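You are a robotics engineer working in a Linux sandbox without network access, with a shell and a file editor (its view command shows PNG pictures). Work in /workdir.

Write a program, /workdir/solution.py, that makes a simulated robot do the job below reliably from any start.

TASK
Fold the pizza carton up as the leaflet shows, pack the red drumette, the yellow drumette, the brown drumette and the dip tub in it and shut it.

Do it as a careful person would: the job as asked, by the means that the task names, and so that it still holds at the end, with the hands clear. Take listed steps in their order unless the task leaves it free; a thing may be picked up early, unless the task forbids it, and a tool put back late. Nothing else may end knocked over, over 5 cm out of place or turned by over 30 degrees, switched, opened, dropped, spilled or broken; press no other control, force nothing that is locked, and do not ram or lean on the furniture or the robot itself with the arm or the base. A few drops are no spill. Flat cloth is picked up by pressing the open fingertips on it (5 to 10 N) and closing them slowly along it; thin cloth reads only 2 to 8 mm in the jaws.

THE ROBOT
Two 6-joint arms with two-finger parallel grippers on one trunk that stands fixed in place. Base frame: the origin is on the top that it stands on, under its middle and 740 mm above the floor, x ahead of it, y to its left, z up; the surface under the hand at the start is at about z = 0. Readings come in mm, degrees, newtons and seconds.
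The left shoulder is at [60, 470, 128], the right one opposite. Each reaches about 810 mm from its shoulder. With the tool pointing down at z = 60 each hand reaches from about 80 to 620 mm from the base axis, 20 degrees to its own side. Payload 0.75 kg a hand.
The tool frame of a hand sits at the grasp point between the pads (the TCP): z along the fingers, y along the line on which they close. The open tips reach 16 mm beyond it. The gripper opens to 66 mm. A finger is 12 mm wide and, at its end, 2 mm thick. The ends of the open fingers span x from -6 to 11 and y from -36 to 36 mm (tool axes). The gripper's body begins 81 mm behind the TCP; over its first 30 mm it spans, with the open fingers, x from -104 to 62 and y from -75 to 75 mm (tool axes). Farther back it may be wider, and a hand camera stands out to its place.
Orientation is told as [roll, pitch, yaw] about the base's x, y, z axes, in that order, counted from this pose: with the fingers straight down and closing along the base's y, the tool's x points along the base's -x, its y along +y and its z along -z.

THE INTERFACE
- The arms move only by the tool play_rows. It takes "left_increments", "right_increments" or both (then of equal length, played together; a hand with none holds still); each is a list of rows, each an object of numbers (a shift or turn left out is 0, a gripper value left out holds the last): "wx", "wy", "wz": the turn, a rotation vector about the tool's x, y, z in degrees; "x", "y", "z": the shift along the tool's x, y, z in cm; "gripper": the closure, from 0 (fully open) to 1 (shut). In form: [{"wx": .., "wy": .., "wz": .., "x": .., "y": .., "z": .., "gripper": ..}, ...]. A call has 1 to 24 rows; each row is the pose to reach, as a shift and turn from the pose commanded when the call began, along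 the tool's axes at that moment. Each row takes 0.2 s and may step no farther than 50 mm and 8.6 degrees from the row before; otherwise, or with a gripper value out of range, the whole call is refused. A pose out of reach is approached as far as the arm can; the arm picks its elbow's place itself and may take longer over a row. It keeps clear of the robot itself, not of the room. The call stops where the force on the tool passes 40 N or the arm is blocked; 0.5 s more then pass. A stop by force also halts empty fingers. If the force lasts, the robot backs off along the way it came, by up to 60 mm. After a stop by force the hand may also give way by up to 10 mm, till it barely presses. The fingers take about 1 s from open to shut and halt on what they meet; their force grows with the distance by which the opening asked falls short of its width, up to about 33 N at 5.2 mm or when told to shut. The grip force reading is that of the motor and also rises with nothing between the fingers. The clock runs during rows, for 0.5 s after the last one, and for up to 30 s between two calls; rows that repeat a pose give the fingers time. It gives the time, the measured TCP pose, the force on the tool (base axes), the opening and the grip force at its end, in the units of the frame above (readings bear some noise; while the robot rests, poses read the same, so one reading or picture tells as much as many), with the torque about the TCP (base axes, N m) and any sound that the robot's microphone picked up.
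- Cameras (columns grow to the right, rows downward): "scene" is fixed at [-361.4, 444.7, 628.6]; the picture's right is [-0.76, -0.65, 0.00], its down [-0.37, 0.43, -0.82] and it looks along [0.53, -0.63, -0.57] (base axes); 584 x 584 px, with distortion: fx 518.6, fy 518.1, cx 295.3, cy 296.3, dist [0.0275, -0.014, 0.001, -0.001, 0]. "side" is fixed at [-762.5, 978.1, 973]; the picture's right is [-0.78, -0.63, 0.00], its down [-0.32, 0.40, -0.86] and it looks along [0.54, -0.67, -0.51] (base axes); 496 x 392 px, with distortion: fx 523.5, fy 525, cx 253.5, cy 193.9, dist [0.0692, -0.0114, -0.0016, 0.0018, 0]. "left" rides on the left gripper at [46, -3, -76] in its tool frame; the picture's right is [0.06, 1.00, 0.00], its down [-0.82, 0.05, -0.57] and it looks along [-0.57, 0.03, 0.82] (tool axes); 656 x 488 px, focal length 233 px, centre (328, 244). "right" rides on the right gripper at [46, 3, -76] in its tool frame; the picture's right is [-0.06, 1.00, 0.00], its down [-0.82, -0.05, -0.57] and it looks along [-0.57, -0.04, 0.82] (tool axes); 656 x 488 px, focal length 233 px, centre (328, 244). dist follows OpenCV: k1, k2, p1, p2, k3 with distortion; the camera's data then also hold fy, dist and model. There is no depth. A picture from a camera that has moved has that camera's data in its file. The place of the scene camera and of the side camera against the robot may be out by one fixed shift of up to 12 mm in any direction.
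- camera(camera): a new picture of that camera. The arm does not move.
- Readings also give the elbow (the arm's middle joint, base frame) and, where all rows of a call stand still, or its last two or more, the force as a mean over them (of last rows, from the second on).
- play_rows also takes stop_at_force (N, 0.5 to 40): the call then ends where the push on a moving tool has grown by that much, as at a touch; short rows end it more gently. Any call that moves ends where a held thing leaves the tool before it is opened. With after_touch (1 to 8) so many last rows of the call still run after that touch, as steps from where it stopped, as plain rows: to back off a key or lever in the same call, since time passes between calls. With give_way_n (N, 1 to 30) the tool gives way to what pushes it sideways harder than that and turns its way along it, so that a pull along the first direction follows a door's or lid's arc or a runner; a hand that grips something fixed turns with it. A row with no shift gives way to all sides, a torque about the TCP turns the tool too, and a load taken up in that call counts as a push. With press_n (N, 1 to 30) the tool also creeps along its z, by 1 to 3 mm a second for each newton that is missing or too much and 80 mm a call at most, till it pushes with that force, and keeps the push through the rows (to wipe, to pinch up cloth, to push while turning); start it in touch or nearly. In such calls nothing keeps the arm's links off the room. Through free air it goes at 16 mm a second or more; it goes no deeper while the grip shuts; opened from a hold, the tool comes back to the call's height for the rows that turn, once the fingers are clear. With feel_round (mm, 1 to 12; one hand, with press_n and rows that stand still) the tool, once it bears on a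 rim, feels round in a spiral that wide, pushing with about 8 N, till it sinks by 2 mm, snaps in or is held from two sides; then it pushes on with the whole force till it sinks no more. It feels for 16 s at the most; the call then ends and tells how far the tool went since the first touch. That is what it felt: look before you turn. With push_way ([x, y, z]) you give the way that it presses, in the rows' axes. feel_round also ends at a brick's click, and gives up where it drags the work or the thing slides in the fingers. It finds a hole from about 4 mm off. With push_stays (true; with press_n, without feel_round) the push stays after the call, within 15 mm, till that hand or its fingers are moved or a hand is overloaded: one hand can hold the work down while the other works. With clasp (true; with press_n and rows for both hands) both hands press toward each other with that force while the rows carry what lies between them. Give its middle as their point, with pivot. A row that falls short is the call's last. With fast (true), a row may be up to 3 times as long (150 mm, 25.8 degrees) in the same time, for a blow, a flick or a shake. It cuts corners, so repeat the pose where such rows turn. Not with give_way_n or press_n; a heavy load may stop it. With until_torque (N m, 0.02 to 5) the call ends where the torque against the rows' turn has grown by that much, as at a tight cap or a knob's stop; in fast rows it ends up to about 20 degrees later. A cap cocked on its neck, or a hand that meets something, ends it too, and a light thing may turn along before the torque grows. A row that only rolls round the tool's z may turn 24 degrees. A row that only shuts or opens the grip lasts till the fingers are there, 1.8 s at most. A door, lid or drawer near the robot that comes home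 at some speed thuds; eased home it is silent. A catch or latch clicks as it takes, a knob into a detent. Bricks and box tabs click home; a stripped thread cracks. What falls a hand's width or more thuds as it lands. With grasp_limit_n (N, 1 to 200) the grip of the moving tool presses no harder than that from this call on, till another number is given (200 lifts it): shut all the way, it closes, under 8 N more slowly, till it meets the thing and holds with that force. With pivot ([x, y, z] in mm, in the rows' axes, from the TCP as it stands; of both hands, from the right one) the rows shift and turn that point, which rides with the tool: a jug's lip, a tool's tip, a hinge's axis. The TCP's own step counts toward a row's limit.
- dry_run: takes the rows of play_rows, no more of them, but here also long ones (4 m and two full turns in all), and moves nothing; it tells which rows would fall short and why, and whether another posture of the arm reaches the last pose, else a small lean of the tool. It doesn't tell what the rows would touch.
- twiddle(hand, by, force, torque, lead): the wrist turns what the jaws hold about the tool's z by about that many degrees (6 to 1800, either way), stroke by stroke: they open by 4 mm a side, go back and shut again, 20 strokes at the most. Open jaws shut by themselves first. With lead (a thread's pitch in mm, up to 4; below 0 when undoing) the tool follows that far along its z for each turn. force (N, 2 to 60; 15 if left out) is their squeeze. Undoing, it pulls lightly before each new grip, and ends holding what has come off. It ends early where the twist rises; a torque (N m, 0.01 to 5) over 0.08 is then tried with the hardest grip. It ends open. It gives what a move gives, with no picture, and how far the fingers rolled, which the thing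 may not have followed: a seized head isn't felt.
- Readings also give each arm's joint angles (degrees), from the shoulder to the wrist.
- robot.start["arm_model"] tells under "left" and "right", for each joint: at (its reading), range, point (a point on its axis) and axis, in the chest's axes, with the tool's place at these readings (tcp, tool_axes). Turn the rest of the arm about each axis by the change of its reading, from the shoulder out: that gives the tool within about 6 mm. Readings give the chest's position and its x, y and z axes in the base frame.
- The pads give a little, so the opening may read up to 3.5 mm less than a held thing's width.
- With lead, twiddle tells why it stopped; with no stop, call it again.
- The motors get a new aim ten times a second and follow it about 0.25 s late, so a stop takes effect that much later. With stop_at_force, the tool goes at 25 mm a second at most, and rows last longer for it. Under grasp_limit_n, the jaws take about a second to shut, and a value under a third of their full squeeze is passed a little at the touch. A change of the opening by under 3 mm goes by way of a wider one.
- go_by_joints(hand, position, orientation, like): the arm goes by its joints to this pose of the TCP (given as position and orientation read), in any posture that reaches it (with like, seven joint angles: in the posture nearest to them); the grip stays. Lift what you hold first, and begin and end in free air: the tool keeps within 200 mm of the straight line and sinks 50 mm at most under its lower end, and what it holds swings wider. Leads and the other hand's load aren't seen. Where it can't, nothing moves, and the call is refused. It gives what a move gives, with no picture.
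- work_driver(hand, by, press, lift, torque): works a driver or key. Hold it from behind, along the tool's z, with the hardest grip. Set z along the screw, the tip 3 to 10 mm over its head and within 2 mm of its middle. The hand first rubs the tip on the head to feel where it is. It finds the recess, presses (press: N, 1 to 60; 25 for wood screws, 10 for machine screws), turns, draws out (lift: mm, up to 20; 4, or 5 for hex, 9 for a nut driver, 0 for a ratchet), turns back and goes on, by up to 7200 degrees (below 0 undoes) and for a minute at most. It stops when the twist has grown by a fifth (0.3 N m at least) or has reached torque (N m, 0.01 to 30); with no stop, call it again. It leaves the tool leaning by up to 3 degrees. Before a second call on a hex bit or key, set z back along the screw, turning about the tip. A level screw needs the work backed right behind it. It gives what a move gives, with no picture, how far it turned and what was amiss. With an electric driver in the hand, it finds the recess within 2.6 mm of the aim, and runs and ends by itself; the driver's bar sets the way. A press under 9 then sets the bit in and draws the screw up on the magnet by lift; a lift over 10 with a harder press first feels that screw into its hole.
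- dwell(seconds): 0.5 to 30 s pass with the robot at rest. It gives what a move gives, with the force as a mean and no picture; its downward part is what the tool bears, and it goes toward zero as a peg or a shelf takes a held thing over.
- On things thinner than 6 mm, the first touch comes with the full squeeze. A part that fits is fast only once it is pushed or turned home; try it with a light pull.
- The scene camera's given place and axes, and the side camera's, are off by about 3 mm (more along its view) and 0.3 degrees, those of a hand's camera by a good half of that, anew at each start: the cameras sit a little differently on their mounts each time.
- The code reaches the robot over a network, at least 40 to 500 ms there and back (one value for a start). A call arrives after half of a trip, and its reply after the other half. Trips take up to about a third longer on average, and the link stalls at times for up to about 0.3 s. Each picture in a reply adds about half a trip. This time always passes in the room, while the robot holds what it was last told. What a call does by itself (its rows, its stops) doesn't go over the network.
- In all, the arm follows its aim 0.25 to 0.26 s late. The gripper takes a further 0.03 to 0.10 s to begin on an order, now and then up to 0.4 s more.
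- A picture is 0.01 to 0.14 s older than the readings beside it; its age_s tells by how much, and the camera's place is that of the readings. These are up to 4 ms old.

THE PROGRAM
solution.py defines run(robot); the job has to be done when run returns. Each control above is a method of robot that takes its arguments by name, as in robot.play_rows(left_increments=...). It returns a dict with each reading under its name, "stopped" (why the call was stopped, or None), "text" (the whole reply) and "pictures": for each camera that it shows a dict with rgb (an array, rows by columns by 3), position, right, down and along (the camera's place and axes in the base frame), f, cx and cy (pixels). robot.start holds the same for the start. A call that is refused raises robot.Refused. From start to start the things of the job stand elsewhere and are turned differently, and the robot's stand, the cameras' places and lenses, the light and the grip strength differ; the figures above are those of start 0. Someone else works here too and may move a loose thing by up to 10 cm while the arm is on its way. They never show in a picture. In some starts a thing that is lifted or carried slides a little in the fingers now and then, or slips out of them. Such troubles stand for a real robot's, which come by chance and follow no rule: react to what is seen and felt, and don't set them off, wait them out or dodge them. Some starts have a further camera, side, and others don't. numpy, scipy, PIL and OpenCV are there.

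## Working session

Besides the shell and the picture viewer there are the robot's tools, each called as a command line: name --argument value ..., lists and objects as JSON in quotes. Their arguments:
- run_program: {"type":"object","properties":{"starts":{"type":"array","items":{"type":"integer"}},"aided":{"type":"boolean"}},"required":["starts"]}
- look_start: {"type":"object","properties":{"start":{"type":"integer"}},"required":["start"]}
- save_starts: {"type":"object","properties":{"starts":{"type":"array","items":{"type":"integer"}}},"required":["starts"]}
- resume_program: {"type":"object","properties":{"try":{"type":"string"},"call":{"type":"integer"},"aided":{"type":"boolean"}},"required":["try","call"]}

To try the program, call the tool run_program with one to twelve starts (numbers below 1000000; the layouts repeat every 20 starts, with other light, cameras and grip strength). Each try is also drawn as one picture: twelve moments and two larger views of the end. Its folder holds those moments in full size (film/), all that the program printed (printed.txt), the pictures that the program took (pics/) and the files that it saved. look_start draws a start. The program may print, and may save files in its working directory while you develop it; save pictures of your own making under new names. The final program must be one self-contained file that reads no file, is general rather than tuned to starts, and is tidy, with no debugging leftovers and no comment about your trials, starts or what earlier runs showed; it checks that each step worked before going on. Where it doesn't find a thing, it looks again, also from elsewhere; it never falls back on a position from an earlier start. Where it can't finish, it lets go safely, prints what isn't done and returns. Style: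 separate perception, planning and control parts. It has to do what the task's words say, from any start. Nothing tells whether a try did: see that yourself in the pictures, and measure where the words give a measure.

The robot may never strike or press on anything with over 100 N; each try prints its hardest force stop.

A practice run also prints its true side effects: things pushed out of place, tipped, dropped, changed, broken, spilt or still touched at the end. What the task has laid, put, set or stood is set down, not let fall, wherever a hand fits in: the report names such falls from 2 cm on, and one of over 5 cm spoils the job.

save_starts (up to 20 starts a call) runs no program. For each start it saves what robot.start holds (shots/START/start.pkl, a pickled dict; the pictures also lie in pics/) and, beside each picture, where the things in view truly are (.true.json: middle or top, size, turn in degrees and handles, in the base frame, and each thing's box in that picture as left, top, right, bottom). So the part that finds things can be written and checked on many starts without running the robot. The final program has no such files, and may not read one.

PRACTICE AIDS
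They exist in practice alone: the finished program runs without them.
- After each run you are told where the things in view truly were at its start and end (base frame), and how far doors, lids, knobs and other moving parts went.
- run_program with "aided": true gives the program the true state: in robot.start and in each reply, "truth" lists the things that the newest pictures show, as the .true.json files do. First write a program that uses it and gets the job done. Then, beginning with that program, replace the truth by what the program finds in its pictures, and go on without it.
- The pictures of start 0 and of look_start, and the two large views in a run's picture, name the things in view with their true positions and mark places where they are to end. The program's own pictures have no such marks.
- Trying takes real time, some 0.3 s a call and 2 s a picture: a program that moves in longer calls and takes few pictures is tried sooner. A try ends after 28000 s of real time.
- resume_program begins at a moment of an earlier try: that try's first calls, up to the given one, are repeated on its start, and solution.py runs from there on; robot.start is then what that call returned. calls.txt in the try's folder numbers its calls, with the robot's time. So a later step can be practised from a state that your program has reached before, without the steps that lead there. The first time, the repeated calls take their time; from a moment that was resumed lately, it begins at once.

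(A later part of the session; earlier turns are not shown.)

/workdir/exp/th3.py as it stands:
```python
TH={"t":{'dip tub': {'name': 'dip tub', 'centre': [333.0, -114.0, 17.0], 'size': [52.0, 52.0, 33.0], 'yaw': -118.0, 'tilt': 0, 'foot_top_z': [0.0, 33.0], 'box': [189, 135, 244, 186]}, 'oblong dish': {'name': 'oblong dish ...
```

```bash
cd /workdir && wc -l p/*.py src/*.py exp/h.py && cat mk2.sh && cat p/a_geo.py p/b_model.py
```

```text
    90 p/a_geo.py
   173 p/b_model.py
    75 p/c_state.py
   253 p/d_plan.py
    42 p/dev.py
   195 p/e_arms.py
   160 p/f_move.py
   315 p/g_fold.py
   138 p/h_pack.py
   146 src/ctl.py
    67 src/devlib.py
    33 src/fold0.py
    29 src/kin.py
    25 src/vis0.py
   124 src/vis1.py
   107 exp/h.py
  1972 total
#!/bin/bash
# mk2.sh exp.py [statefile]
cd /workdir
{ cat p/a_geo.py p/b_model.py p/c_state.py p/d_plan.py p/e_arms.py p/f_move.py p/g_fold.py p/h_pack.py p/dev.py; echo "def _old():"; cat src/vis0.py src/vis1.py | sed 's/^/    /'; echo "    return locals()"; echo "OLD=_old()"; cat exp/h.py exp/th3.py
if [ -n "$2" ]; then echo "STATE='$(cat $2)'"; else echo "STATE=None"; fi; cat $1; } > solution.py; python3 -m py_compile solution.py
"""Folds the pizza carton, packs the three drumettes and the dip tub in it and shuts it.

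Parts: geometry, models (arm and carton), perception, planning, control, skills, the job.
Lengths are in mm, angles in degrees, forces in N; poses are 4x4 matrices.
"""
import itertools
import re
from typing import Callable, NamedTuple

import cv2
import numpy as np
from scipy import ndimage, sparse
from scipy.sparse import csgraph
from scipy.spatial import cKDTree
from scipy.spatial.transform import Rotation

# ======================================================================================
# Geometry
# ======================================================================================

inv = np.linalg.inv
norm = np.linalg.norm
X, Y, Z = np.eye(3)


def sin(deg):
    return np.sin(np.radians(deg))


def cos(deg):
    return np.cos(np.radians(deg))


def atan2(y, x):
    return np.degrees(np.arctan2(y, x))


def wrap(deg):
    return (deg + 180.0) % 360.0 - 180.0


def turn(axis, deg):
    """Rotation matrix about an axis; an array of angles gives an array of matrices."""
    k = np.asarray(axis, float) / norm(axis)
    cross = np.array([[0, -k[2], k[1]], [k[2], 0, -k[0]], [-k[1], k[0], 0]])
    deg = np.asarray(deg, float)[..., None, None]
    return np.eye(3) + sin(deg) * cross + (1 - cos(deg)) * cross @ cross


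def rotvec(rot):
    return Rotation.from_matrix(rot).as_rotvec(degrees=True)


def from_rotvec(vec):
    return Rotation.from_rotvec(vec, degrees=True).as_matrix()


def pose(point=(0, 0, 0), rot=np.eye(3)):
    point = np.asarray(point, float)
    out = np.zeros(np.broadcast_shapes(point.shape[:-1], rot.shape[:-2]) + (4, 4))
    out[..., :3, :3], out[..., :3, 3], out[..., 3, 3] = rot, point, 1
    return out


def flat_pose(place):
    """Pose of a thing on the table from its (x, y, yaw)."""
    place = np.asarray(place, float)
    return pose(place * [1, 1, 0], turn(Z, place[..., 2]))


def apply(frame, points):
    points = np.asarray(points, float)
    if points.ndim == 1:
        return frame[..., :3, :3] @ points + frame[..., :3, 3]
    return points @ np.swapaxes(frame[..., :3, :3], -1, -2) + frame[..., None, :3, 3]


def shifted(frame, shift):
    return pose(shift) @ frame


def blend(a, b, share):
    rot = a[:3, :3] @ from_rotvec(rotvec(a[:3, :3].T @ b[:3, :3]) * share)
    return pose(a[:3, 3] + (b[:3, 3] - a[:3, 3]) * share, rot)


class Trouble(Exception):
    """A step did not work out."""


# ======================================================================================
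# Models: the arms
# ======================================================================================

HANDS = ("left", "right")
OTHER = {"left": "right", "right": "left"}
MIRROR = {"left": -1.0, "right": 1.0}
SHOULDER = {"left": np.array([60, 470, 127.9]), "right": np.array([60, -470, 127.9])}
UPPER_ARM, FOREARM, HAND_LENGTH, ELBOW_KINK = 305.9, 300.0, 199.7, 11.31
JOINT_RANGE = np.array([[-175, 175], [-104, 70], [2, 178], [-175, 175], [8, 126], [-175, 175.0]])
WRIST_TO_TOOL = turn(Y, 90)
TOOL_DOWN = np.diag([-1.0, 1.0, -1.0])
FULL_OPENING = 66.0
FINGERTIP = np.array([3.0, 0.0, 15.5])

# Balls (x, y, z, radius in the tool frame) that cover the gripper, the open fingers first.
FINGER_BALLS = 4
GRIPPER_BALLS = np.array([
    [3, -34, 8, 8], [3, 34, 8, 8], [0, -40, -32, 22], [0, 40, -32, 22],
    [-20, -64, -86, 14], [-20, 64, -86, 14], [16, -64, -86, 14], [16, 64, -86, 14],
    [0, -36, -75, 28], [0, 36, -75, 28], [52, 0, -82, 14], [-82, 0, -120, 34], [-8, 0, -120, 40],
    [0, 0, -160, 38], [0, 0, -200, 38]], float)


def arm_chain(hand, q):
    """Tool pose, and a point on and the direction of each joint's axis."""
    side, shoulder = MIRROR[hand], SHOULDER[hand]
    waist = turn(Z, side * q[0])
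    elbow = shoulder + waist @ turn(Y, q[1] + ELBOW_KINK) @ (UPPER_ARM * Z)
    fore = waist @ turn(Y, q[1] + q[2] - 90)
    wrist = elbow + fore @ (FOREARM * X)
    rolled = fore @ turn(X, side * q[3])
    pitched = rolled @ turn(Y, q[4])
    end = pitched @ turn(X, side * q[5])
    tool = pose(wrist + end @ (HAND_LENGTH * X), end @ WRIST_TO_TOOL)
    points = np.array([shoulder, shoulder, elbow, wrist, wrist, wrist])
    axes = np.array([side * Z, waist[:, 1], waist[:, 1], side * fore[:, 0], rolled[:, 1], side * pitched[:, 0]])
    return tool, points, axes


def tool_pose(hand, q):
    return arm_chain(hand, q)[0]


def joints_for(hand, tool):
    """Joint angles (elbow up) for any array of tool poses; NaN where out of reach."""
    side = MIRROR[hand]
    end = tool[..., :3, :3] @ WRIST_TO_TOOL.T
    wrist = tool[..., :3, 3] - end[..., 0] * HAND_LENGTH - SHOULDER[hand]
    waist = atan2(wrist[..., 1], wrist[..., 0])
    out, height, span = np.hypot(wrist[..., 0], wrist[..., 1]), wrist[..., 2], norm(wrist, axis=-1)
    bend = (UPPER_ARM ** 2 + span ** 2 - FOREARM ** 2) / (2 * UPPER_ARM * span)
    upper = atan2(out, height) - np.degrees(np.arccos(np.where(np.abs(bend) < 0.995, bend, np.nan)))
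    slope = atan2(UPPER_ARM * cos(upper) - height, out - UPPER_ARM * sin(upper))
    m = np.swapaxes(turn(Z, waist) @ turn(Y, slope), -1, -2) @ end
    return np.stack([side * waist, upper - ELBOW_KINK, slope + 90 - upper + ELBOW_KINK,
                     side * atan2(m[..., 1, 0], -m[..., 2, 0]), np.degrees(np.arccos(np.clip(m[..., 0, 0], -1, 1))),
                     side * atan2(m[..., 0, 1], m[..., 0, 2])], -1)


def joint_margin(q):
    """Degrees left to the nearest joint limit."""
    return np.nan_to_num(np.minimum(q - JOINT_RANGE[:, 0], JOINT_RANGE[:, 1] - q).min(-1), nan=-99.0)


def arm_balls(hand, tool, q):
    """Middles and radii of balls that cover the gripper, the forearm and the elbow."""
    heading, upper = MIRROR[hand] * q[..., 0], q[..., 1] + ELBOW_KINK
    elbow = SHOULDER[hand] + UPPER_ARM * np.stack([cos(heading) * sin(upper), sin(heading) * sin(upper), cos(upper)], -1)
    gripper = apply(tool, GRIPPER_BALLS[:, :3])
    wrist = gripper[..., -1:, :]
    forearm = wrist + (elbow[..., None, :] - wrist) * np.array([0.2, 0.4, 0.6, 0.8, 1.0])[:, None]
    return np.concatenate([gripper, forearm], -2), np.r_[GRIPPER_BALLS[:, 3], np.full(5, 36.0)]


def joint_lag(hand, q, way):
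    """How far the soft joints rest behind their aim: sag, and friction against their last way."""
    tool, points, axes = arm_chain(hand, q)
    masses = ((points[2], 0.5, 2), (points[3], 0.5, 3), ((points[3] + tool[:3, 3]) / 2, 1.0, 6))
    load = np.array([sum(mass * np.cross(at - points[j], -Z) @ axes[j] for at, mass, joints in masses if j < joints)
                     for j in range(6)]) / 600
    friction = np.array([0.17, 0.37, 0.18, 0.13, 0.24, 0.23]) + np.array([0, 0.54, 0.34, 0, 0, 0]) * np.abs(load)
    return np.array([0, -1, -0.5, -2.5, -0.7, 0]) * load + way * friction


def joint_spring(hand, q, force, at):
    """How far the joints' aim has to lead for the tool's point `at` to exert a force."""
    tool, points, axes = arm_chain(hand, q)
    torque = (np.cross((apply(tool, at) - points) / 1000, force) * axes).sum(1)
    return np.array([0.44, 0.21, 0.22, 0.55, 0.25, 2.2]) * torque


def pointing(yaw, lean=0.0, towards=0.0):
    """Tool pointing down and turned by yaw, with its body leaning to the heading `towards`."""
    return turn(Z, towards) @ turn(Y, lean) @ turn(Z, yaw - towards) @ TOOL_DOWN


def with_tip_at(point, rot, sideways=0.0):
    """Tool pose that puts the fingertips' middle (or a point beside it, along y) at a point."""
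    return pose(np.asarray(point, float) - rot @ (FINGERTIP + sideways * Y), rot)


# ======================================================================================
# Models: the carton
# ======================================================================================
# Its frame lies on the table under the middle of the bottom, y towards the lid. A panel is
# given by its parent, a point on its crease, the way it points when flat, and its outline.

CARD = 3.0


def _band(half_width, y0, y1):
    return [(-half_width, y0), (half_width, y0), (half_width, y1), (-half_width, y1)]


def _panels():
    panels = {
        "bottom": (None, (0, 0), 0, _band(91.5, -86.5, 86.5)),
        "front wall": ("bottom", (0, -86.5), -90, _band(91.5, -134.5, -86.5)),
        "wall top": ("front wall", (0, -134.5), -90, _band(88, -141.2, -134.5)),
        "inner wall": ("wall top", (0, -141.2), -90, _band(88, -186.5, -141.2)),
        "back wall": ("bottom", (0, 86.5), 90, _band(91.5, 86.5, 134.5)),
        "lid": ("back wall", (0, 134.5), 90, _band(86.5, 134.5, 298.3)),
        "flap": ("lid", (0, 298.3), 90, [(-82, 298.3), (82, 298.3), (71, 336), (-71, 336)]),
    }
    for name, sign in (("right", 1), ("left", -1)):
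        for part, parent, crease, heading, outline in (
                ("side", "bottom", (91.5, 0), 0, [(91.5, -83.2), (139.5, -83.2), (139.5, 83.2), (91.5, 83.2)]),
                ("front ear", f"{name} side", (116, -83.2), -90,
                 [(94.5, -83.2), (138.5, -83.2), (138.5, -121), (129, -142), (94.5, -142)]),
                ("back ear", f"{name} side", (116, 83.2), 90,
                 [(94.5, 83.2), (138.5, 83.2), (138.5, 119), (129, 138.5), (94.5, 138.5)]),
                ("wing", "lid", (86.5, 232), 0, [(86.5, 141), (98, 146), (112, 162), (124, 186), (124, 278), (86.5, 294)])):
            panels[f"{name} {part}"] = (parent, (sign * crease[0], crease[1]), heading if heading or sign > 0 else 180,
                                        [(sign * x, y) for x, y in outline])
    return {name: dict(parent=parent, crease=flat_pose([*crease, heading]), outline=np.array(outline, float))
            for name, (parent, crease, heading, outline) in panels.items()}


PANELS = _panels()
PANEL_WIDTH = {"left side": 48.0, "right side": 48.0, "left wing": 37.5, "right wing": 37.5, "flap": 37.7,
               "inner wall": 45.3}


def panel_frames(angles):
    """For each panel, the pose that takes its points from the flat blank to the folded one."""
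    frames = {}
    for name, panel in PANELS.items():
        hinge = shifted(panel["crease"], CARD / 2 * Z)
        fold = hinge @ pose(rot=turn(-Y, angles.get(name, 0.0))) @ inv(hinge)
        frames[name] = frames[panel["parent"]] @ fold if panel["parent"] else np.eye(4)
    return frames


def carton_points(*shapes):
    """Points spread over the carton, in its frame, as it is folded in any of these shapes."""
    points = []
    for frames in map(panel_frames, shapes):
        for name, panel in PANELS.items():
            corners = np.c_[panel["outline"], np.full(len(panel["outline"]), CARD / 2)]
            rim = np.vstack([np.linspace(a, b, int(np.ceil(norm(a - b) / 24)), endpoint=False)
                             for a, b in zip(corners, np.roll(corners, 1, 0))])
            shares = (1.0, 0.7, 0.35) if name == "lid" else (1.0,)
            points += [apply(frames[name], rim * share + corners.mean(0) * (1 - share)) for share in shares]
    points = np.vstack(points)
    return points[np.unique(np.round(points / 9), axis=0, return_index=True)[1]]


def springs_back_to(folded):
    """The angle that a crease keeps after it was folded this far."""
    return max(0.0, 0.62 * (folded - 12.0))
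```

```bash
cd /workdir && cat p/c_state.py p/d_plan.py
```

```text
# ======================================================================================
# Perception: what is known of the arms' errors and of the carton's place
# ======================================================================================


def read_tool(reply, hand):
    rot = Rotation.from_euler("xyz", reply[f"{hand}_orientation"], degrees=True).as_matrix()
    return pose(reply[f"{hand}_position"], rot @ TOOL_DOWN)


def read_camera(picture):
    axes = np.c_[picture["right"], picture["down"], picture["along"]]
    return pose(picture["position"], Rotation.from_matrix(axes).as_matrix())


class Estimate:
    """Kalman filter over each arm's errors (joint offsets, camera shift, base shift) and the carton's place."""

    ARM_SPREAD = [0.5, 0.4, 0.4, 2.5, 0.7, 3.0, 1.2, 1.2, 1.5, 2.0, 2.0, 1.0]
    PLACE = slice(24, 27)

    def __init__(self, start):
        self.mount = {hand: inv(read_tool(start, hand)) @ read_camera(start["pictures"][hand]) for hand in HANDS}
        self.x = np.zeros(27)
        self.cov = np.diag(np.array(self.ARM_SPREAD * 2 + [30.0, 30.0, 10.0]) ** 2)
        self.angles = dict.fromkeys(PANELS, 0.0)

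    @property
    def place(self):
        return self.x[self.PLACE].copy()

    @property
    def carton(self):
        return flat_pose(self.place)

    def errors(self, hand, x=None):
        first = 12 * HANDS.index(hand)
        return np.split((self.x if x is None else x)[first:first + 12], [6, 9])

    def tool(self, hand, q, x=None):
        """True pose of the tool at these joint readings."""
        offsets, _, base = self.errors(hand, x)
        return shifted(tool_pose(hand, q + offsets), base)

    def joints(self, hand, tool):
        """Joint readings at which the tool truly has this pose."""
        offsets, _, base = self.errors(hand)
        return joints_for(hand, shifted(tool, -base)) - offsets

    def camera(self, hand, q, x=None):
        return self.tool(hand, q, x) @ shifted(self.mount[hand], self.errors(hand, x)[1])

    def move_carton(self, place, mm, deg):
        """The carton is thought to have gone to this place, give or take so much."""
        self.x[self.PLACE] = place
        self.cov[self.PLACE, self.PLACE] += np.diag([mm, mm, deg]) ** 2

    def update(self, slopes, miss, noise):
        spread = slopes @ self.cov @ slopes.T + noise
        gain = self.cov @ slopes.T @ inv(spread)
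        self.x = self.x + gain @ miss
        self.cov = self.cov - gain @ spread @ gain.T

    def touch(self, hand, q, tip, level):
        """Takes in that a fingertip rests at this height. Tells by how much it was thought to be higher."""
        def height(x):
            return apply(self.tool(hand, q, x), tip)[2]
        slopes = np.array([[(height(self.x + 0.01 * way) - height(self.x)) / 0.01 for way in np.eye(len(self.x))]])
        miss = height(self.x) - level
        base_height = 12 * HANDS.index(hand) + 11
        self.cov[base_height, base_height] += 1.0
        self.update(slopes, np.array([-miss]), np.array([[0.04]]))
        return miss


# ======================================================================================
# Planning: room for the carton and the arms
# ======================================================================================
# A solid is a function that gives the distance of points from it.


def upright(outside, top):
    def gap(points):
        out, above = outside(points[..., :2]), points[..., 2] - top
        return np.hypot(np.maximum(out, 0), np.maximum(above, 0)) + np.minimum(np.maximum(out, above), 0)
    return gap


def post(middle, radius, top):
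    return upright(lambda xy: np.hypot(xy[..., 0] - middle[0], xy[..., 1] - middle[1]) - radius, top)


def block(place, size):
    back = inv(flat_pose(place))

    def outside(xy):
        over = np.abs(xy @ back[:2, :2].T + back[:2, 3]) - np.array(size[:2]) / 2
        return np.hypot(*np.moveaxis(np.maximum(over, 0), -1, 0)) + np.minimum(over.max(-1), 0)
    return upright(outside, size[2])


def easel(place, size):
    """A block whose face slopes back, along its y, from its foot to its top."""
    box, frame = block(place, size), flat_pose(place)
    normal = frame[:3, :3] @ [0, -size[2], size[1]] / np.hypot(size[1], size[2])
    foot = apply(frame, [0, -size[1] / 2, 0])
    return lambda points: np.maximum(box(points), (points - foot) @ normal)


TRUNK = [post((0, 0), 52, 45), post((0, 0), 36, 100), post((0, 0), 20, 900)]
ARM_FEET = [solid for at in SHOULDER.values()
            for solid in (post(at, 108, 75), post(at, 62, 170), block((-50, at[1], 0), (190, 204, 75)))]
TABLE_EDGE = -45.0
AT_EASE = {"joint": 12.0, "gap": 16.0}


class Option(NamedTuple):
    """A way for one hand to do a step: its telling tool poses as a function of the carton's poses."""
    hand: str
    tools: Callable
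    how: object = None
    cost: float = 0.0


def fixed_to_carton(hand, tools, how=None, cost=0.0):
    return Option(hand, lambda cartons: cartons[..., None, :, :] @ np.array(tools), how, cost)


def leaning_home(hand, tips, yaw, lean, how=None, cost=0.0):
    """Fingertips at points of the carton, the tool turned and leaning with respect to the way to its shoulder."""
    def tools(cartons):
        points = apply(cartons, tips)
        way = SHOULDER[hand] - points.mean(-2)
        heading = atan2(way[..., 1], way[..., 0])
        rot = pointing(heading + 180 + yaw, lean, heading)[..., None, :, :]
        return pose(points - rot @ FINGERTIP, rot)
    return Option(hand, tools, how, cost + lean)


class Need(NamedTuple):
    """What a step needs: room for the carton's points, one of the options and, if any, one of the helpers."""
    points: np.ndarray
    options: list
    helpers: list = None
    fits: Callable = None  # whether an option goes with a helper
    in_step: bool = False  # whether the two hands take their poses together, one by one


class Plan(NamedTuple):
    way: np.ndarray  # the carton's places, from where it is to where the step is done
    option: Option
    helper: Option
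    ease: float


def ball_gap(a, b):
    """Least gap between two sets of balls."""
    (middles_a, radii_a), (middles_b, radii_b) = a, b
    apart = norm(middles_a[..., :, None, :] - middles_b[..., None, :, :], axis=-1)
    return (apart - radii_a[:, None] - radii_b).min((-1, -2))


class Room:
    """The things on the table that the carton and the arms have to keep clear of."""

    def __init__(self):
        self.things = {}

    def gap(self, points, but=()):
        solids = TRUNK + ARM_FEET + [solid for name, solid in self.things.items() if name not in but]
        return np.min([solid(points) for solid in solids], 0)

    def carton_gap(self, cartons, points):
        """Flat card slides under the robot's feet, but not under loose things."""
        gaps = [np.full(cartons.shape[:-2], 99.0)]
        gaps += [solid(apply(cartons, points)).min(-1) for solid in self.things.values()]
        raised = points[points[:, 2] > 2 * CARD]
        if len(raised):
            gaps += [solid(apply(cartons, raised)).min(-1) for solid in TRUNK + ARM_FEET]
        return np.min(gaps, 0)

    def ease(self, hand, tools, but=()):
        """1 where an arm takes a row of poses with room to spare; under 0 where it can't."""
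        q = joints_for(hand, tools)
        ease = np.minimum(joint_margin(q).min(-1) / AT_EASE["joint"], 1.0)
        ease[np.abs(np.diff(q, axis=-2)).max((-1, -2), initial=0) > 120] = -1
        some = ease > 0
        middles, radii = arm_balls(hand, tools[some], q[some])
        gaps = (self.gap(middles, but) - radii).min((-1, -2), initial=99)
        over_table = middles[..., :2, 0].min((-1, -2), initial=99) - TABLE_EDGE
        ease[some] = np.minimum(ease[some], np.minimum(gaps, over_table) / AT_EASE["gap"])
        return ease

    def best(self, need, places, costs, least):
        """(cost, place's number, option, helper, ease) of the cheapest way to meet a need at one of these places."""
        cartons = flat_pose(places)
        room = np.minimum(self.carton_gap(cartons, need.points) / AT_EASE["gap"], 1.0)
        usable = np.nonzero(room >= least)[0]
        cartons, room = cartons[usable], room[usable]

        def rate(options):
            ease = np.minimum([self.ease(option.hand, option.tools(cartons)) for option in options], room)
            price = np.array([[option.cost] for option in options]) + 250 * (1 - ease)
            return ease, np.where(ease >= least, price, np.inf)

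        if not len(usable) or not need.options or need.helpers == []:
            return None
        ease, price = rate(need.options)
        price = price + costs[usable]
        if not need.helpers:
            i, n = np.unravel_index(price.argmin(), price.shape)
            return (price[i, n], usable[n], need.options[i], None, ease[i, n]) if price[i, n] < np.inf else None
        helper_ease, helper_price = rate(need.helpers)
        found = None
        for n in np.argsort(price.min(0) + helper_price.min(0))[:60]:
            pairs = price[:, n, None] + helper_price[None, :, n]
            if pairs.min() >= (found[0] if found else np.inf):
                break
            working = {i: _balls(need.options[i], cartons[n]) for i in np.nonzero(price[:, n] < np.inf)[0]}
            helping = {j: _balls(need.helpers[j], cartons[n]) for j in np.nonzero(helper_price[:, n] < np.inf)[0]}
            for i, j in zip(*np.unravel_index(np.argsort(pairs, axis=None), pairs.shape)):
                if pairs[i, j] >= (found[0] if found else np.inf):
                    break
                option, helper = need.options[i], need.helpers[j]
                if option.hand != helper.hand and (need.fits is None or need.fits(option, helper)):
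                    middles, radii = working[i]
                    gap = ball_gap((middles if need.in_step else middles[:, None], radii), helping[j]).min()
                    apart = min(gap / (2 * AT_EASE["gap"]), 1.0)
                    total = pairs[i, j] + 250 * (1 - apart)
                    if apart >= least and total < (found[0] if found else np.inf):
                        found = (total, usable[n], option, helper, min(ease[i, n], helper_ease[j, n], apart))
        return found

    def _ways(self, place, points, turnable):
        """A lattice of places round the carton, with the cost of getting to each and the place before it."""
        axes = [place[0] + 15 * np.arange(-22, 23), place[1] + 15 * np.arange(-30, 31),
                place[2] + 10 * (np.arange(-14, 15) if turnable else np.zeros(1))]
        axes = [axis[((axis >= low) & (axis <= high)) | (np.abs(axis - at) <= max(low - at, at - high) + 0.1)]
                for axis, at, (low, high) in zip(axes, place, ((20, 340), (-330, 150), (-999, 999)))]
        places = np.stack(np.meshgrid(*axes, indexing="ij"), -1)
        number = np.arange(places[..., 0].size).reshape(places.shape[:3])
        places = places.reshape(-1, 3)
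        here = norm(places - place, axis=1).argmin()
        gap = np.concatenate([self.carton_gap(flat_pose(part), points) for part in np.array_split(places, 20)])
        toll = np.where(gap >= min(6.0, gap[here] - 0.5), 15 * (1 + np.clip(20 - gap, 0, 30) / 5), np.inf)
        a = np.concatenate([np.delete(number, -1, axis).ravel() for axis in range(3)])
        b = np.concatenate([np.delete(number, 0, axis).ravel() for axis in range(3)])
        free = np.isfinite(toll[a] + toll[b])
        graph = sparse.coo_matrix((np.maximum(toll[a], toll[b])[free], (a[free], b[free])), (len(places),) * 2)
        return (places, *csgraph.dijkstra(graph, directed=False, indices=here, return_predecessors=True))

    def plan(self, need, place, points, turnable):
        """Where and how a step is best done; None if nowhere."""
        found = self.best(need, place[None], np.zeros(1), 0.55)
        if found:
            return Plan(place[None], *found[2:])
        places, costs, before = self._ways(place, points, turnable)
        order = np.argsort(costs)[:np.isfinite(costs).sum()]
        for least in (0.75, 0.3):
            for batch in np.array_split(order, max(1, len(order) // 400)):
                if found and found[0] < 0.3 * costs[batch[0]] + 40:
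                    break
                better = self.best(need, places[batch], 0.3 * costs[batch], least)
                if better and (not found or better[0] < found[0]):
                    found = (better[0], batch[better[1]], *better[2:])
            if found:
                way = [found[1]]
                while before[way[0]] >= 0:
                    way.insert(0, before[way[0]])
                return Plan(places[way], *found[2:])
        return None

    def leg(self, way, points, holds):
        """The longest straight move along a way that one of the holds can make: (places, hold)."""
        least = min(8.0, self.carton_gap(flat_pose(way), points).min() - 0.5)
        for end in way[:0:-1]:
            places = np.linspace(way[0], end, int(norm((end - way[0]) * [1, 1, 3]) / 12) + 2)
            cartons = flat_pose(places)
            if self.carton_gap(cartons, points).min() >= least:
                eases = [self.ease(hold.hand, hold.tools(cartons).reshape(1, -1, 4, 4))[0] for hold in holds]
                prices = [hold.cost + 250 * (1 - ease) if ease > 0.4 else np.inf for hold, ease in zip(holds, eases)]
                if min(prices) < np.inf:
                    return places, holds[int(np.argmin(prices))]
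        raise Trouble("no hand can move the carton")

    def route(self, hand, start, goal, balls, but=()):
        """Joint angles that lead an arm from start to goal, clear of everything and of these balls."""
        def gaps(qs):
            middles, radii = arm_balls(hand, np.array([tool_pose(hand, q) for q in qs]), qs)
            free = np.minimum(self.gap(middles, but), middles[..., 2]) - radii
            return np.minimum(free.min(-1), ball_gap((middles, radii), balls))

        def gap(route):
            corners = [start, *route]
            return gaps(np.vstack([np.linspace(a, b, int(np.abs(b - a)[:3].max() / 2 + np.abs(b - a)[3:].max() / 6) + 2)
                                   for a, b in zip(corners, corners[1:])])).min()

        def raised(q, height):
            for back in (0, 40, 90):
                tool = tool_pose(hand, q)
                home = (SHOULDER[hand] - tool[:3, 3]) * [1, 1, 0]
                higher = joints_for(hand, shifted(tool, height * Z + back * home / norm(home)))
                if joint_margin(higher) > 4:
                    return higher
            return q + [0, -height / 8, 0, 0, 0, 0]

        wanted = min(25.0, gaps(np.array([start, goal])).min() - 2)
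        routes = [[goal]] + [[raised(start, height), raised(goal, height), goal] for height in (50, 110, 190)]
        for height in (60, 150):
            a, b = raised(start, height), raised(goal, height)
            for tucked in ([-10, 75, 60], [-35, 85, 90]):
                a2, b2 = (np.r_[q[0], tucked[:2], 0, tucked[2], q[5]] for q in (a, b))
                routes += [[a, (a2 + b2) / 2, b, goal], [a, a2, b2, b, goal]]
        found = []
        for route in routes:
            found.append(gap(route))
            if found[-1] >= wanted:
                return route
        if max(found) > min(5.0, wanted - 4):
            return routes[int(np.argmax(found))]
        raise Trouble(f"no free way for the {hand} hand")


def _balls(option, carton):
    tools = option.tools(carton)
    return arm_balls(option.hand, tools, joints_for(option.hand, tools))
```

```bash
cd /workdir && cat p/e_arms.py p/f_move.py
```

```text
# ======================================================================================
# Control: the arms
# ======================================================================================


class Step(NamedTuple):
    """A pose, an opening and a downward push to go to; what is None stays as it is."""
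    pose: np.ndarray = None
    opening: float = None
    push: float = None
    speed: float = 25.0  # mm a row
    spin: float = 6.0  # degrees a row


def rows_between(a, b, speed, spin):
    """How many rows it takes from one pose to another."""
    way = max(norm(b[:3, 3] - a[:3, 3]) / speed, norm(rotvec(a[:3, :3].T @ b[:3, :3])) / spin)
    return max(1, int(np.ceil(way - 1e-6)))


class Arm:
    """What an arm was last told."""

    def __init__(self, hand, reply):
        self.told = read_tool(reply, hand)
        self.q = joints_for(hand, self.told)
        self.way = np.zeros(6)
        self.opening = FULL_OPENING
        self.push = 0.0
        self.bearing = 0.0  # the finger that carries the push: -1, 1, or 0 for both
        self.anchored = False


class Arms:
    """Moves the tools along true poses: allows for the arms' errors, their sag, friction and give."""

    def __init__(self, robot, estimate):
        self.robot, self.estimate, self.reply = robot, estimate, robot.start
        self.arm = {hand: Arm(hand, robot.start) for hand in HANDS}
        self.heard = []

    def reading(self, hand, what):
        return self.reply[f"{hand}_{what}"]

    def joints(self, hand):
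        return joints_for(hand, read_tool(self.reply, hand))

    def tool(self, hand):
        return self.estimate.tool(hand, self.joints(hand))

    def goal(self, hand):
        return self.estimate.tool(hand, self.arm[hand].q)

    def _command(self, hand, tool):
        """Rows count from the pose last commanded; a move by joints makes that pose a known one."""
        angles = Rotation.from_matrix(tool[:3, :3] @ TOOL_DOWN).as_euler("xyz", degrees=True)
        self.reply = self.robot.go_by_joints(hand=hand, position=tool[:3, 3].tolist(), orientation=angles.tolist(),
                                             like=np.insert(joints_for(hand, tool), 2, 0.0).tolist())

    def anchor(self, hand):
        arm = self.arm[hand]
        arm.way = np.zeros(6)
        arm.told = tool_pose(hand, arm.q + joint_lag(hand, arm.q, arm.way))
        self._command(hand, arm.told)
        arm.anchored = True

    def _samples(self, hand, steps):
        """(tool pose, opening, push) for each row."""
        arm, rows = self.arm[hand], []
        last = (self.goal(hand), arm.opening, arm.push)
        for step in steps:
            goal = tuple(old if new is None else new for old, new in zip(last, step))
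            count = max(rows_between(last[0], goal[0], step.speed, step.spin),
                        int(np.ceil(max((goal[2] - last[2]) / 6, (last[2] - goal[2]) / 12))))
            for share in np.arange(1, count + 1) / count:
                opening = last[1] + (goal[1] - last[1]) * share if last[1] > 0 and goal[1] > 0 else goal[1]
                rows.append((blend(last[0], goal[0], share), opening, last[2] + (goal[2] - last[2]) * share))
            last = goal
        return rows

    def _aims(self, hand, samples):
        """(pose to command, opening) for each row, from what the arm was last told on."""
        arm = self.arm[hand]
        aims = [(arm.told, arm.opening)]
        for tool, opening, push in samples:
            q = self.estimate.joints(hand, tool)
            arm.way = np.clip(arm.way + (q - arm.q) / 0.15, -1, 1)
            width = opening if opening > 0 else self.reading(hand, "opening")
            give = joint_spring(hand, q, -push * Z, FINGERTIP + arm.bearing * width / 2 * Y)
            arm.told = tool_pose(hand, q + joint_lag(hand, q, arm.way) + give)
            arm.q, arm.opening, arm.push = q, opening, push
            aims.append((arm.told, opening))
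        return aims

    @staticmethod
    def _rows(aims):
        rows = []
        for (_, before), (tool, opening) in zip(aims, aims[1:]):
            change = inv(aims[0][0]) @ tool
            row = dict(zip(("wx", "wy", "wz", "x", "y", "z"), np.r_[rotvec(change[:3, :3]), change[:3, 3] / 10].tolist()))
            if abs(opening - before) > 1e-6:
                row["gripper"] = float(np.clip(1 - opening / FULL_OPENING, 0, 1))
            rows.append(row)
        return rows

    def move(self, paths, carrying=False, **options):
        """Plays {hand: steps} together."""
        samples = {hand: self._samples(hand, steps) for hand, steps in paths.items()}
        count = max(map(len, samples.values()))
        for hand, rows in samples.items():
            rows += rows[-1:] * (count - len(rows))
            if joint_margin(self.estimate.joints(hand, np.array([row[0] for row in rows]))).min() < 0.5:
                raise Trouble(f"the {hand} hand can't reach")
        aims = {hand: self._aims(hand, rows) for hand, rows in samples.items()}
        for i in range(count, 0, -1):
            parts = max(rows_between(rows[i - 1][0], rows[i][0], 48, 8.3) for rows in aims.values())
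            for rows in aims.values():
                rows[i:i] = [(blend(rows[i - 1][0], rows[i][0], k / parts), rows[i][1]) for k in range(1, parts)]
        self._play(aims, carrying, options)

    def _play(self, aims, carrying, options):
        done, count = 0, len(next(iter(aims.values()))) - 1
        while done < count:
            rows = {f"{hand}_increments": self._rows(aims[hand][done:done + 25]) for hand in aims}
            self.reply = self.robot.play_rows(**rows, **options)
            self.note()
            stopped = self.reply["stopped"]
            if not stopped:
                done += 24
            elif "left the tool" in stopped and not carrying:  # only card that came off the fingers
                done += int(re.search(r"row (\d+)", stopped).group(1))
                for hand in aims:
                    self._command(hand, aims[hand][done][0])
            else:
                for hand in aims:
                    arm = self.arm[hand]
                    arm.told, arm.q, arm.push, arm.anchored = read_tool(self.reply, hand), self.joints(hand), 0.0, False
                    arm.opening = max(self.reading(hand, "opening"), 0.1)
                raise Trouble(stopped)

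    def fingertip(self, hand):
        """The tip that carries the push, in the tool's frame."""
        return FINGERTIP + self.arm[hand].bearing * self.reading(hand, "opening") / 2 * Y

    def land(self, hand, steps, level):
        """Ends these steps with a light touch on a surface at this height, and learns the arm's error from it."""
        for push in (5.0, 9.0, 13.0, 17.0, 21.0, 25.0):
            self.move({hand: steps + [Step(push=push), Step()]})
            if self.reading(hand, "wrist_force")[2] > 5.5:
                return self.estimate.touch(hand, self.joints(hand), self.fingertip(hand), level)
            steps = []
        raise Trouble(f"the {hand} hand finds nothing to rest on")

    def push_for(self, hand, force):
        """The push to ask for next, so that the hand comes to press with this force."""
        return max(0.0, self.arm[hand].push + np.clip(0.6 * (force - self.reading(hand, "wrist_force")[2]), -9, 9))

    def bear(self, hand, force):
        """Presses down where the hand rests, with about this force."""
        for _ in range(6):
            if abs(self.reading(hand, "wrist_force")[2] - force) < 3:
                return
            self.move({hand: [Step(push=self.push_for(hand, force)), Step()]})

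    def press_to(self, hand, step, most):
        """Takes a short step down against what resists it, pushing as hard as needed up to `most`. Tells if it got there."""
        force = self.reading(hand, "wrist_force")[2]
        push = max(0.0, self.arm[hand].push - 3 - max(0.0, force - most + 10))
        for _ in range(8):
            self.move({hand: [step._replace(push=push), Step()]})
            if apply(self.tool(hand), self.fingertip(hand))[2] - apply(self.goal(hand), self.fingertip(hand))[2] < 4:
                return True
            if self.reading(hand, "wrist_force")[2] > most - 2:
                break
            push = self.push_for(hand, most + 4)
        return False

    def note(self):
        pass

    def follow(self, hand, route, opening=None, carrying=False):
        """Goes through free air through these poses, straight in the joints' space."""
        if not self.arm[hand].anchored:
            self.anchor(hand)
        steps, last = [], self.arm[hand].q
        for q in (self.estimate.joints(hand, tool) for tool in route):
            for count in itertools.count(1):
                tools = [self.estimate.tool(hand, between) for between in np.linspace(last, q, count + 1)]
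                if all(rows_between(a, b, 38, 7.2) == 1 for a, b in zip(tools, tools[1:])):
                    break
            steps += [Step(tool, opening, speed=45, spin=8) for tool in tools[1:]]
            last = q
        self.move({hand: steps}, carrying)


# ======================================================================================
# Skills: getting about, and moving the carton
# ======================================================================================

PARKING = {"left": pose((210, 330, 270), pointing(-40)), "right": pose((230, -620, 330), pointing(-40))}
SIDES = ("right side", "left side")


def crease_frame(name, angles, along=0.0):
    """On a panel's crease, at the underside of its parent: x across the crease, z to the inside."""
    return panel_frames(angles)[PANELS[name]["parent"]] @ PANELS[name]["crease"] @ pose(along * Y)


def astride(frame, flip, angle, depth, sway=0.0):
    """Fingers on both sides of a panel at this angle, their tips so far from its crease."""
    panel = frame @ pose(CARD / 2 * Z, turn(-Y, angle - 90))
    return panel @ with_tip_at(depth * Z, turn(X, sway) @ pointing(90 * flip))


class Worker:
    """The two arms and the eyes in their room."""

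    def __init__(self, arms, eyes, room):
        self.arms, self.eyes, self.room, self.estimate = arms, eyes, room, arms.estimate
        self.angles = self.estimate.angles
        self.parked = dict.fromkeys(HANDS, False)

    def move(self, hand, steps, **options):
        self.arms.move({hand: steps}, **options)

    def reach(self, hand, tool, opening=None, but=(), carrying=False):
        """Takes a hand through free air to a pose."""
        other = OTHER[hand]
        middles, radii = arm_balls(other, self.arms.goal(other), self.arms.arm[other].q)
        card = apply(self.estimate.carton, carton_points(self.angles))
        balls = np.vstack([middles, card]), np.r_[radii + 10, np.full(len(card), 4.0)]
        goal = joints_for(hand, tool)
        if joint_margin(goal) < 1:
            raise Trouble(f"the {hand} hand can't reach")
        route = self.room.route(hand, joints_for(hand, self.arms.goal(hand)), goal, balls, but)
        self.parked[hand] = False
        self.arms.follow(hand, [tool_pose(hand, q) for q in route], opening, carrying)

    def park(self, hand):
        if not self.parked[hand]:
            self.reach(hand, PARKING[hand])
            self.parked[hand] = True

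    def rise(self, hand, height=70.0, opening=None):
        self.move(hand, [Step(push=0), Step(shifted(self.arms.goal(hand), height * Z), opening)])

    def back_off(self):
        """Frees the hands from whatever they are in, and has a fresh look."""
        for hand in HANDS:
            if apply(self.arms.goal(hand), FINGERTIP)[2] < 70:
                wider = min(FULL_OPENING, max(self.arms.reading(hand, "opening") + 12, 26))
                self.move(hand, [Step(opening=wider, push=0), Step(), Step(self.arms.goal(hand) @ pose(-25 * Z), speed=8)])
                self.rise(hand, 55)
        self.eyes.expect(self.estimate.place, 20, 8)
        self.eyes.check("right")

    def persist(self, what, done, action, tries):
        """Repeats an action till it is seen to have worked."""
        for _ in range(tries):
            if done():
                return
            try:
                action()
            except Trouble as trouble:
                print(f"{what}: {trouble}")
                self.back_off()
        if not done():
            raise Trouble(f"{what} isn't done")

    def rests(self, spots):
        """Ways to rest the fingertips on flat card, at any of these spots."""
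        return [leaning_home(hand, [(x, y, CARD + 75), (x, y, CARD)], yaw, lean, "rest")
                for hand in HANDS for x, y in spots for yaw in (-90, 0, 90)
                for lean in ((0, 20, 35) if hand == "left" else (0, 20))]

    def flat_spots(self):
        spots = [(0, 0), (-35, -35), (35, -35), (-35, 35), (35, 35)]
        if max(self.angles[name] for name in ("front wall", "wall top", "inner wall")) < 5:
            spots += [(-55, -165), (55, -165), (0, -120)]
        if self.angles["back wall"] < 5:
            spots += [(0, 190)]
        return spots

    def clear_of_carton(self, options, *shapes):
        """The options with which the gripper's body stays off the carton, as it lies now and is folded so."""
        body, card = GRIPPER_BALLS[FINGER_BALLS:], cKDTree(apply(self.estimate.carton, carton_points(*shapes)))
        return [option for option in options
                if (card.query(apply(option.tools(self.estimate.carton), body[:, :3]))[0] - body[:, 3]).min() > 3]

    def holds(self, upright=False, later=None):
        """A standing wall is a handle; till there is one, the blank is slid with the fingertips."""
        walls = {name: 0.0 for name in SIDES if self.angles[name] > 55}
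        if self.angles["inner wall"] > 80:
            walls["front wall"] = 3.3  # it is folded double
        holds = []
        for (name, inward), flip, along, sway in itertools.product(walls.items(), (1, -1), (0, -45, 45), (0, -20, 20, -40, 40)):
            if abs(along - 0.7 * sway) > 60:  # the fingers would lean into a corner
                continue
            frame = crease_frame(name, self.angles, along) @ pose(-inward * X)
            angles = [min(self.angles[name] + 8, 90)] + [91] * upright
            tools = [astride(frame, flip, angle, depth, sway) for angle in angles for depth in (76, 24)]
            holds += [fixed_to_carton(hand, tools, name, abs(sway) + abs(along) / 3) for hand in HANDS]
        return self.clear_of_carton(holds or self.rests(self.flat_spots()), self.angles, later or self.angles)

    def rest_on(self, option, force, spread=12):
        """Puts the fingertips down on the card and presses."""
        hand, (above, down) = option.hand, option.tools(self.estimate.carton)
        self.reach(hand, above, spread)
        self.arms.arm[hand].bearing = 0
        self.arms.land(hand, [Step(shifted(down, 9 * Z)), Step(down, speed=3)], CARD)
        self.move(hand, [Step(down, push=0.6 * force)])
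        self.arms.bear(hand, force)

    def take_hold(self, hold):
        """Grips a standing wall."""
        hand = hold.hand
        self.reach(hand, hold.tools(self.estimate.carton)[0], 34)
        self.eyes.check(hand)
        above, down, *_ = hold.tools(self.estimate.carton)
        self.move(hand, [Step(above), Step(down, speed=12), Step(opening=0), Step()], grasp_limit_n=200)

    def let_go(self, hand):
        tool = self.arms.goal(hand)
        self.move(hand, [Step(opening=26, push=0), Step(tool @ pose(-52 * Z), speed=15)])

    def slide(self, places, hold):
        """Moves the carton over the table, through these places."""
        hand, tools = hold.hand, hold.tools(flat_pose(places))
        self.park(OTHER[hand])
        if hold.how == "rest":
            self.rest_on(hold, 12)
            self.move(hand, [Step(tool, speed=14) for tool in tools[1:, 1]] + [Step()])
            self.rise(hand)
        else:
            self.take_hold(hold)
            self.move(hand, [Step(tool, speed=14, spin=4) for tool in tools[1:, 1]] + [Step()])
            self.let_go(hand)
        self.eyes.expect(places[-1], 5, 3)
        self.eyes.check(hand)

    def prepare(self, need):
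        """Brings the carton to where a step can be done, and tells how."""
        for _ in range(8):
            points, holds = carton_points(self.angles), self.holds()
            plan = self.room.plan(need, self.estimate.place, points, holds[0].how != "rest")
            if plan is None:
                raise Trouble("there is no room for the next step")
            if len(plan.way) == 1:
                if plan.helper is None:
                    self.park(OTHER[plan.option.hand])
                return plan
            self.slide(*self.room.leg(plan.way, points, holds))
        raise Trouble("the carton doesn't come to where it is needed")
```

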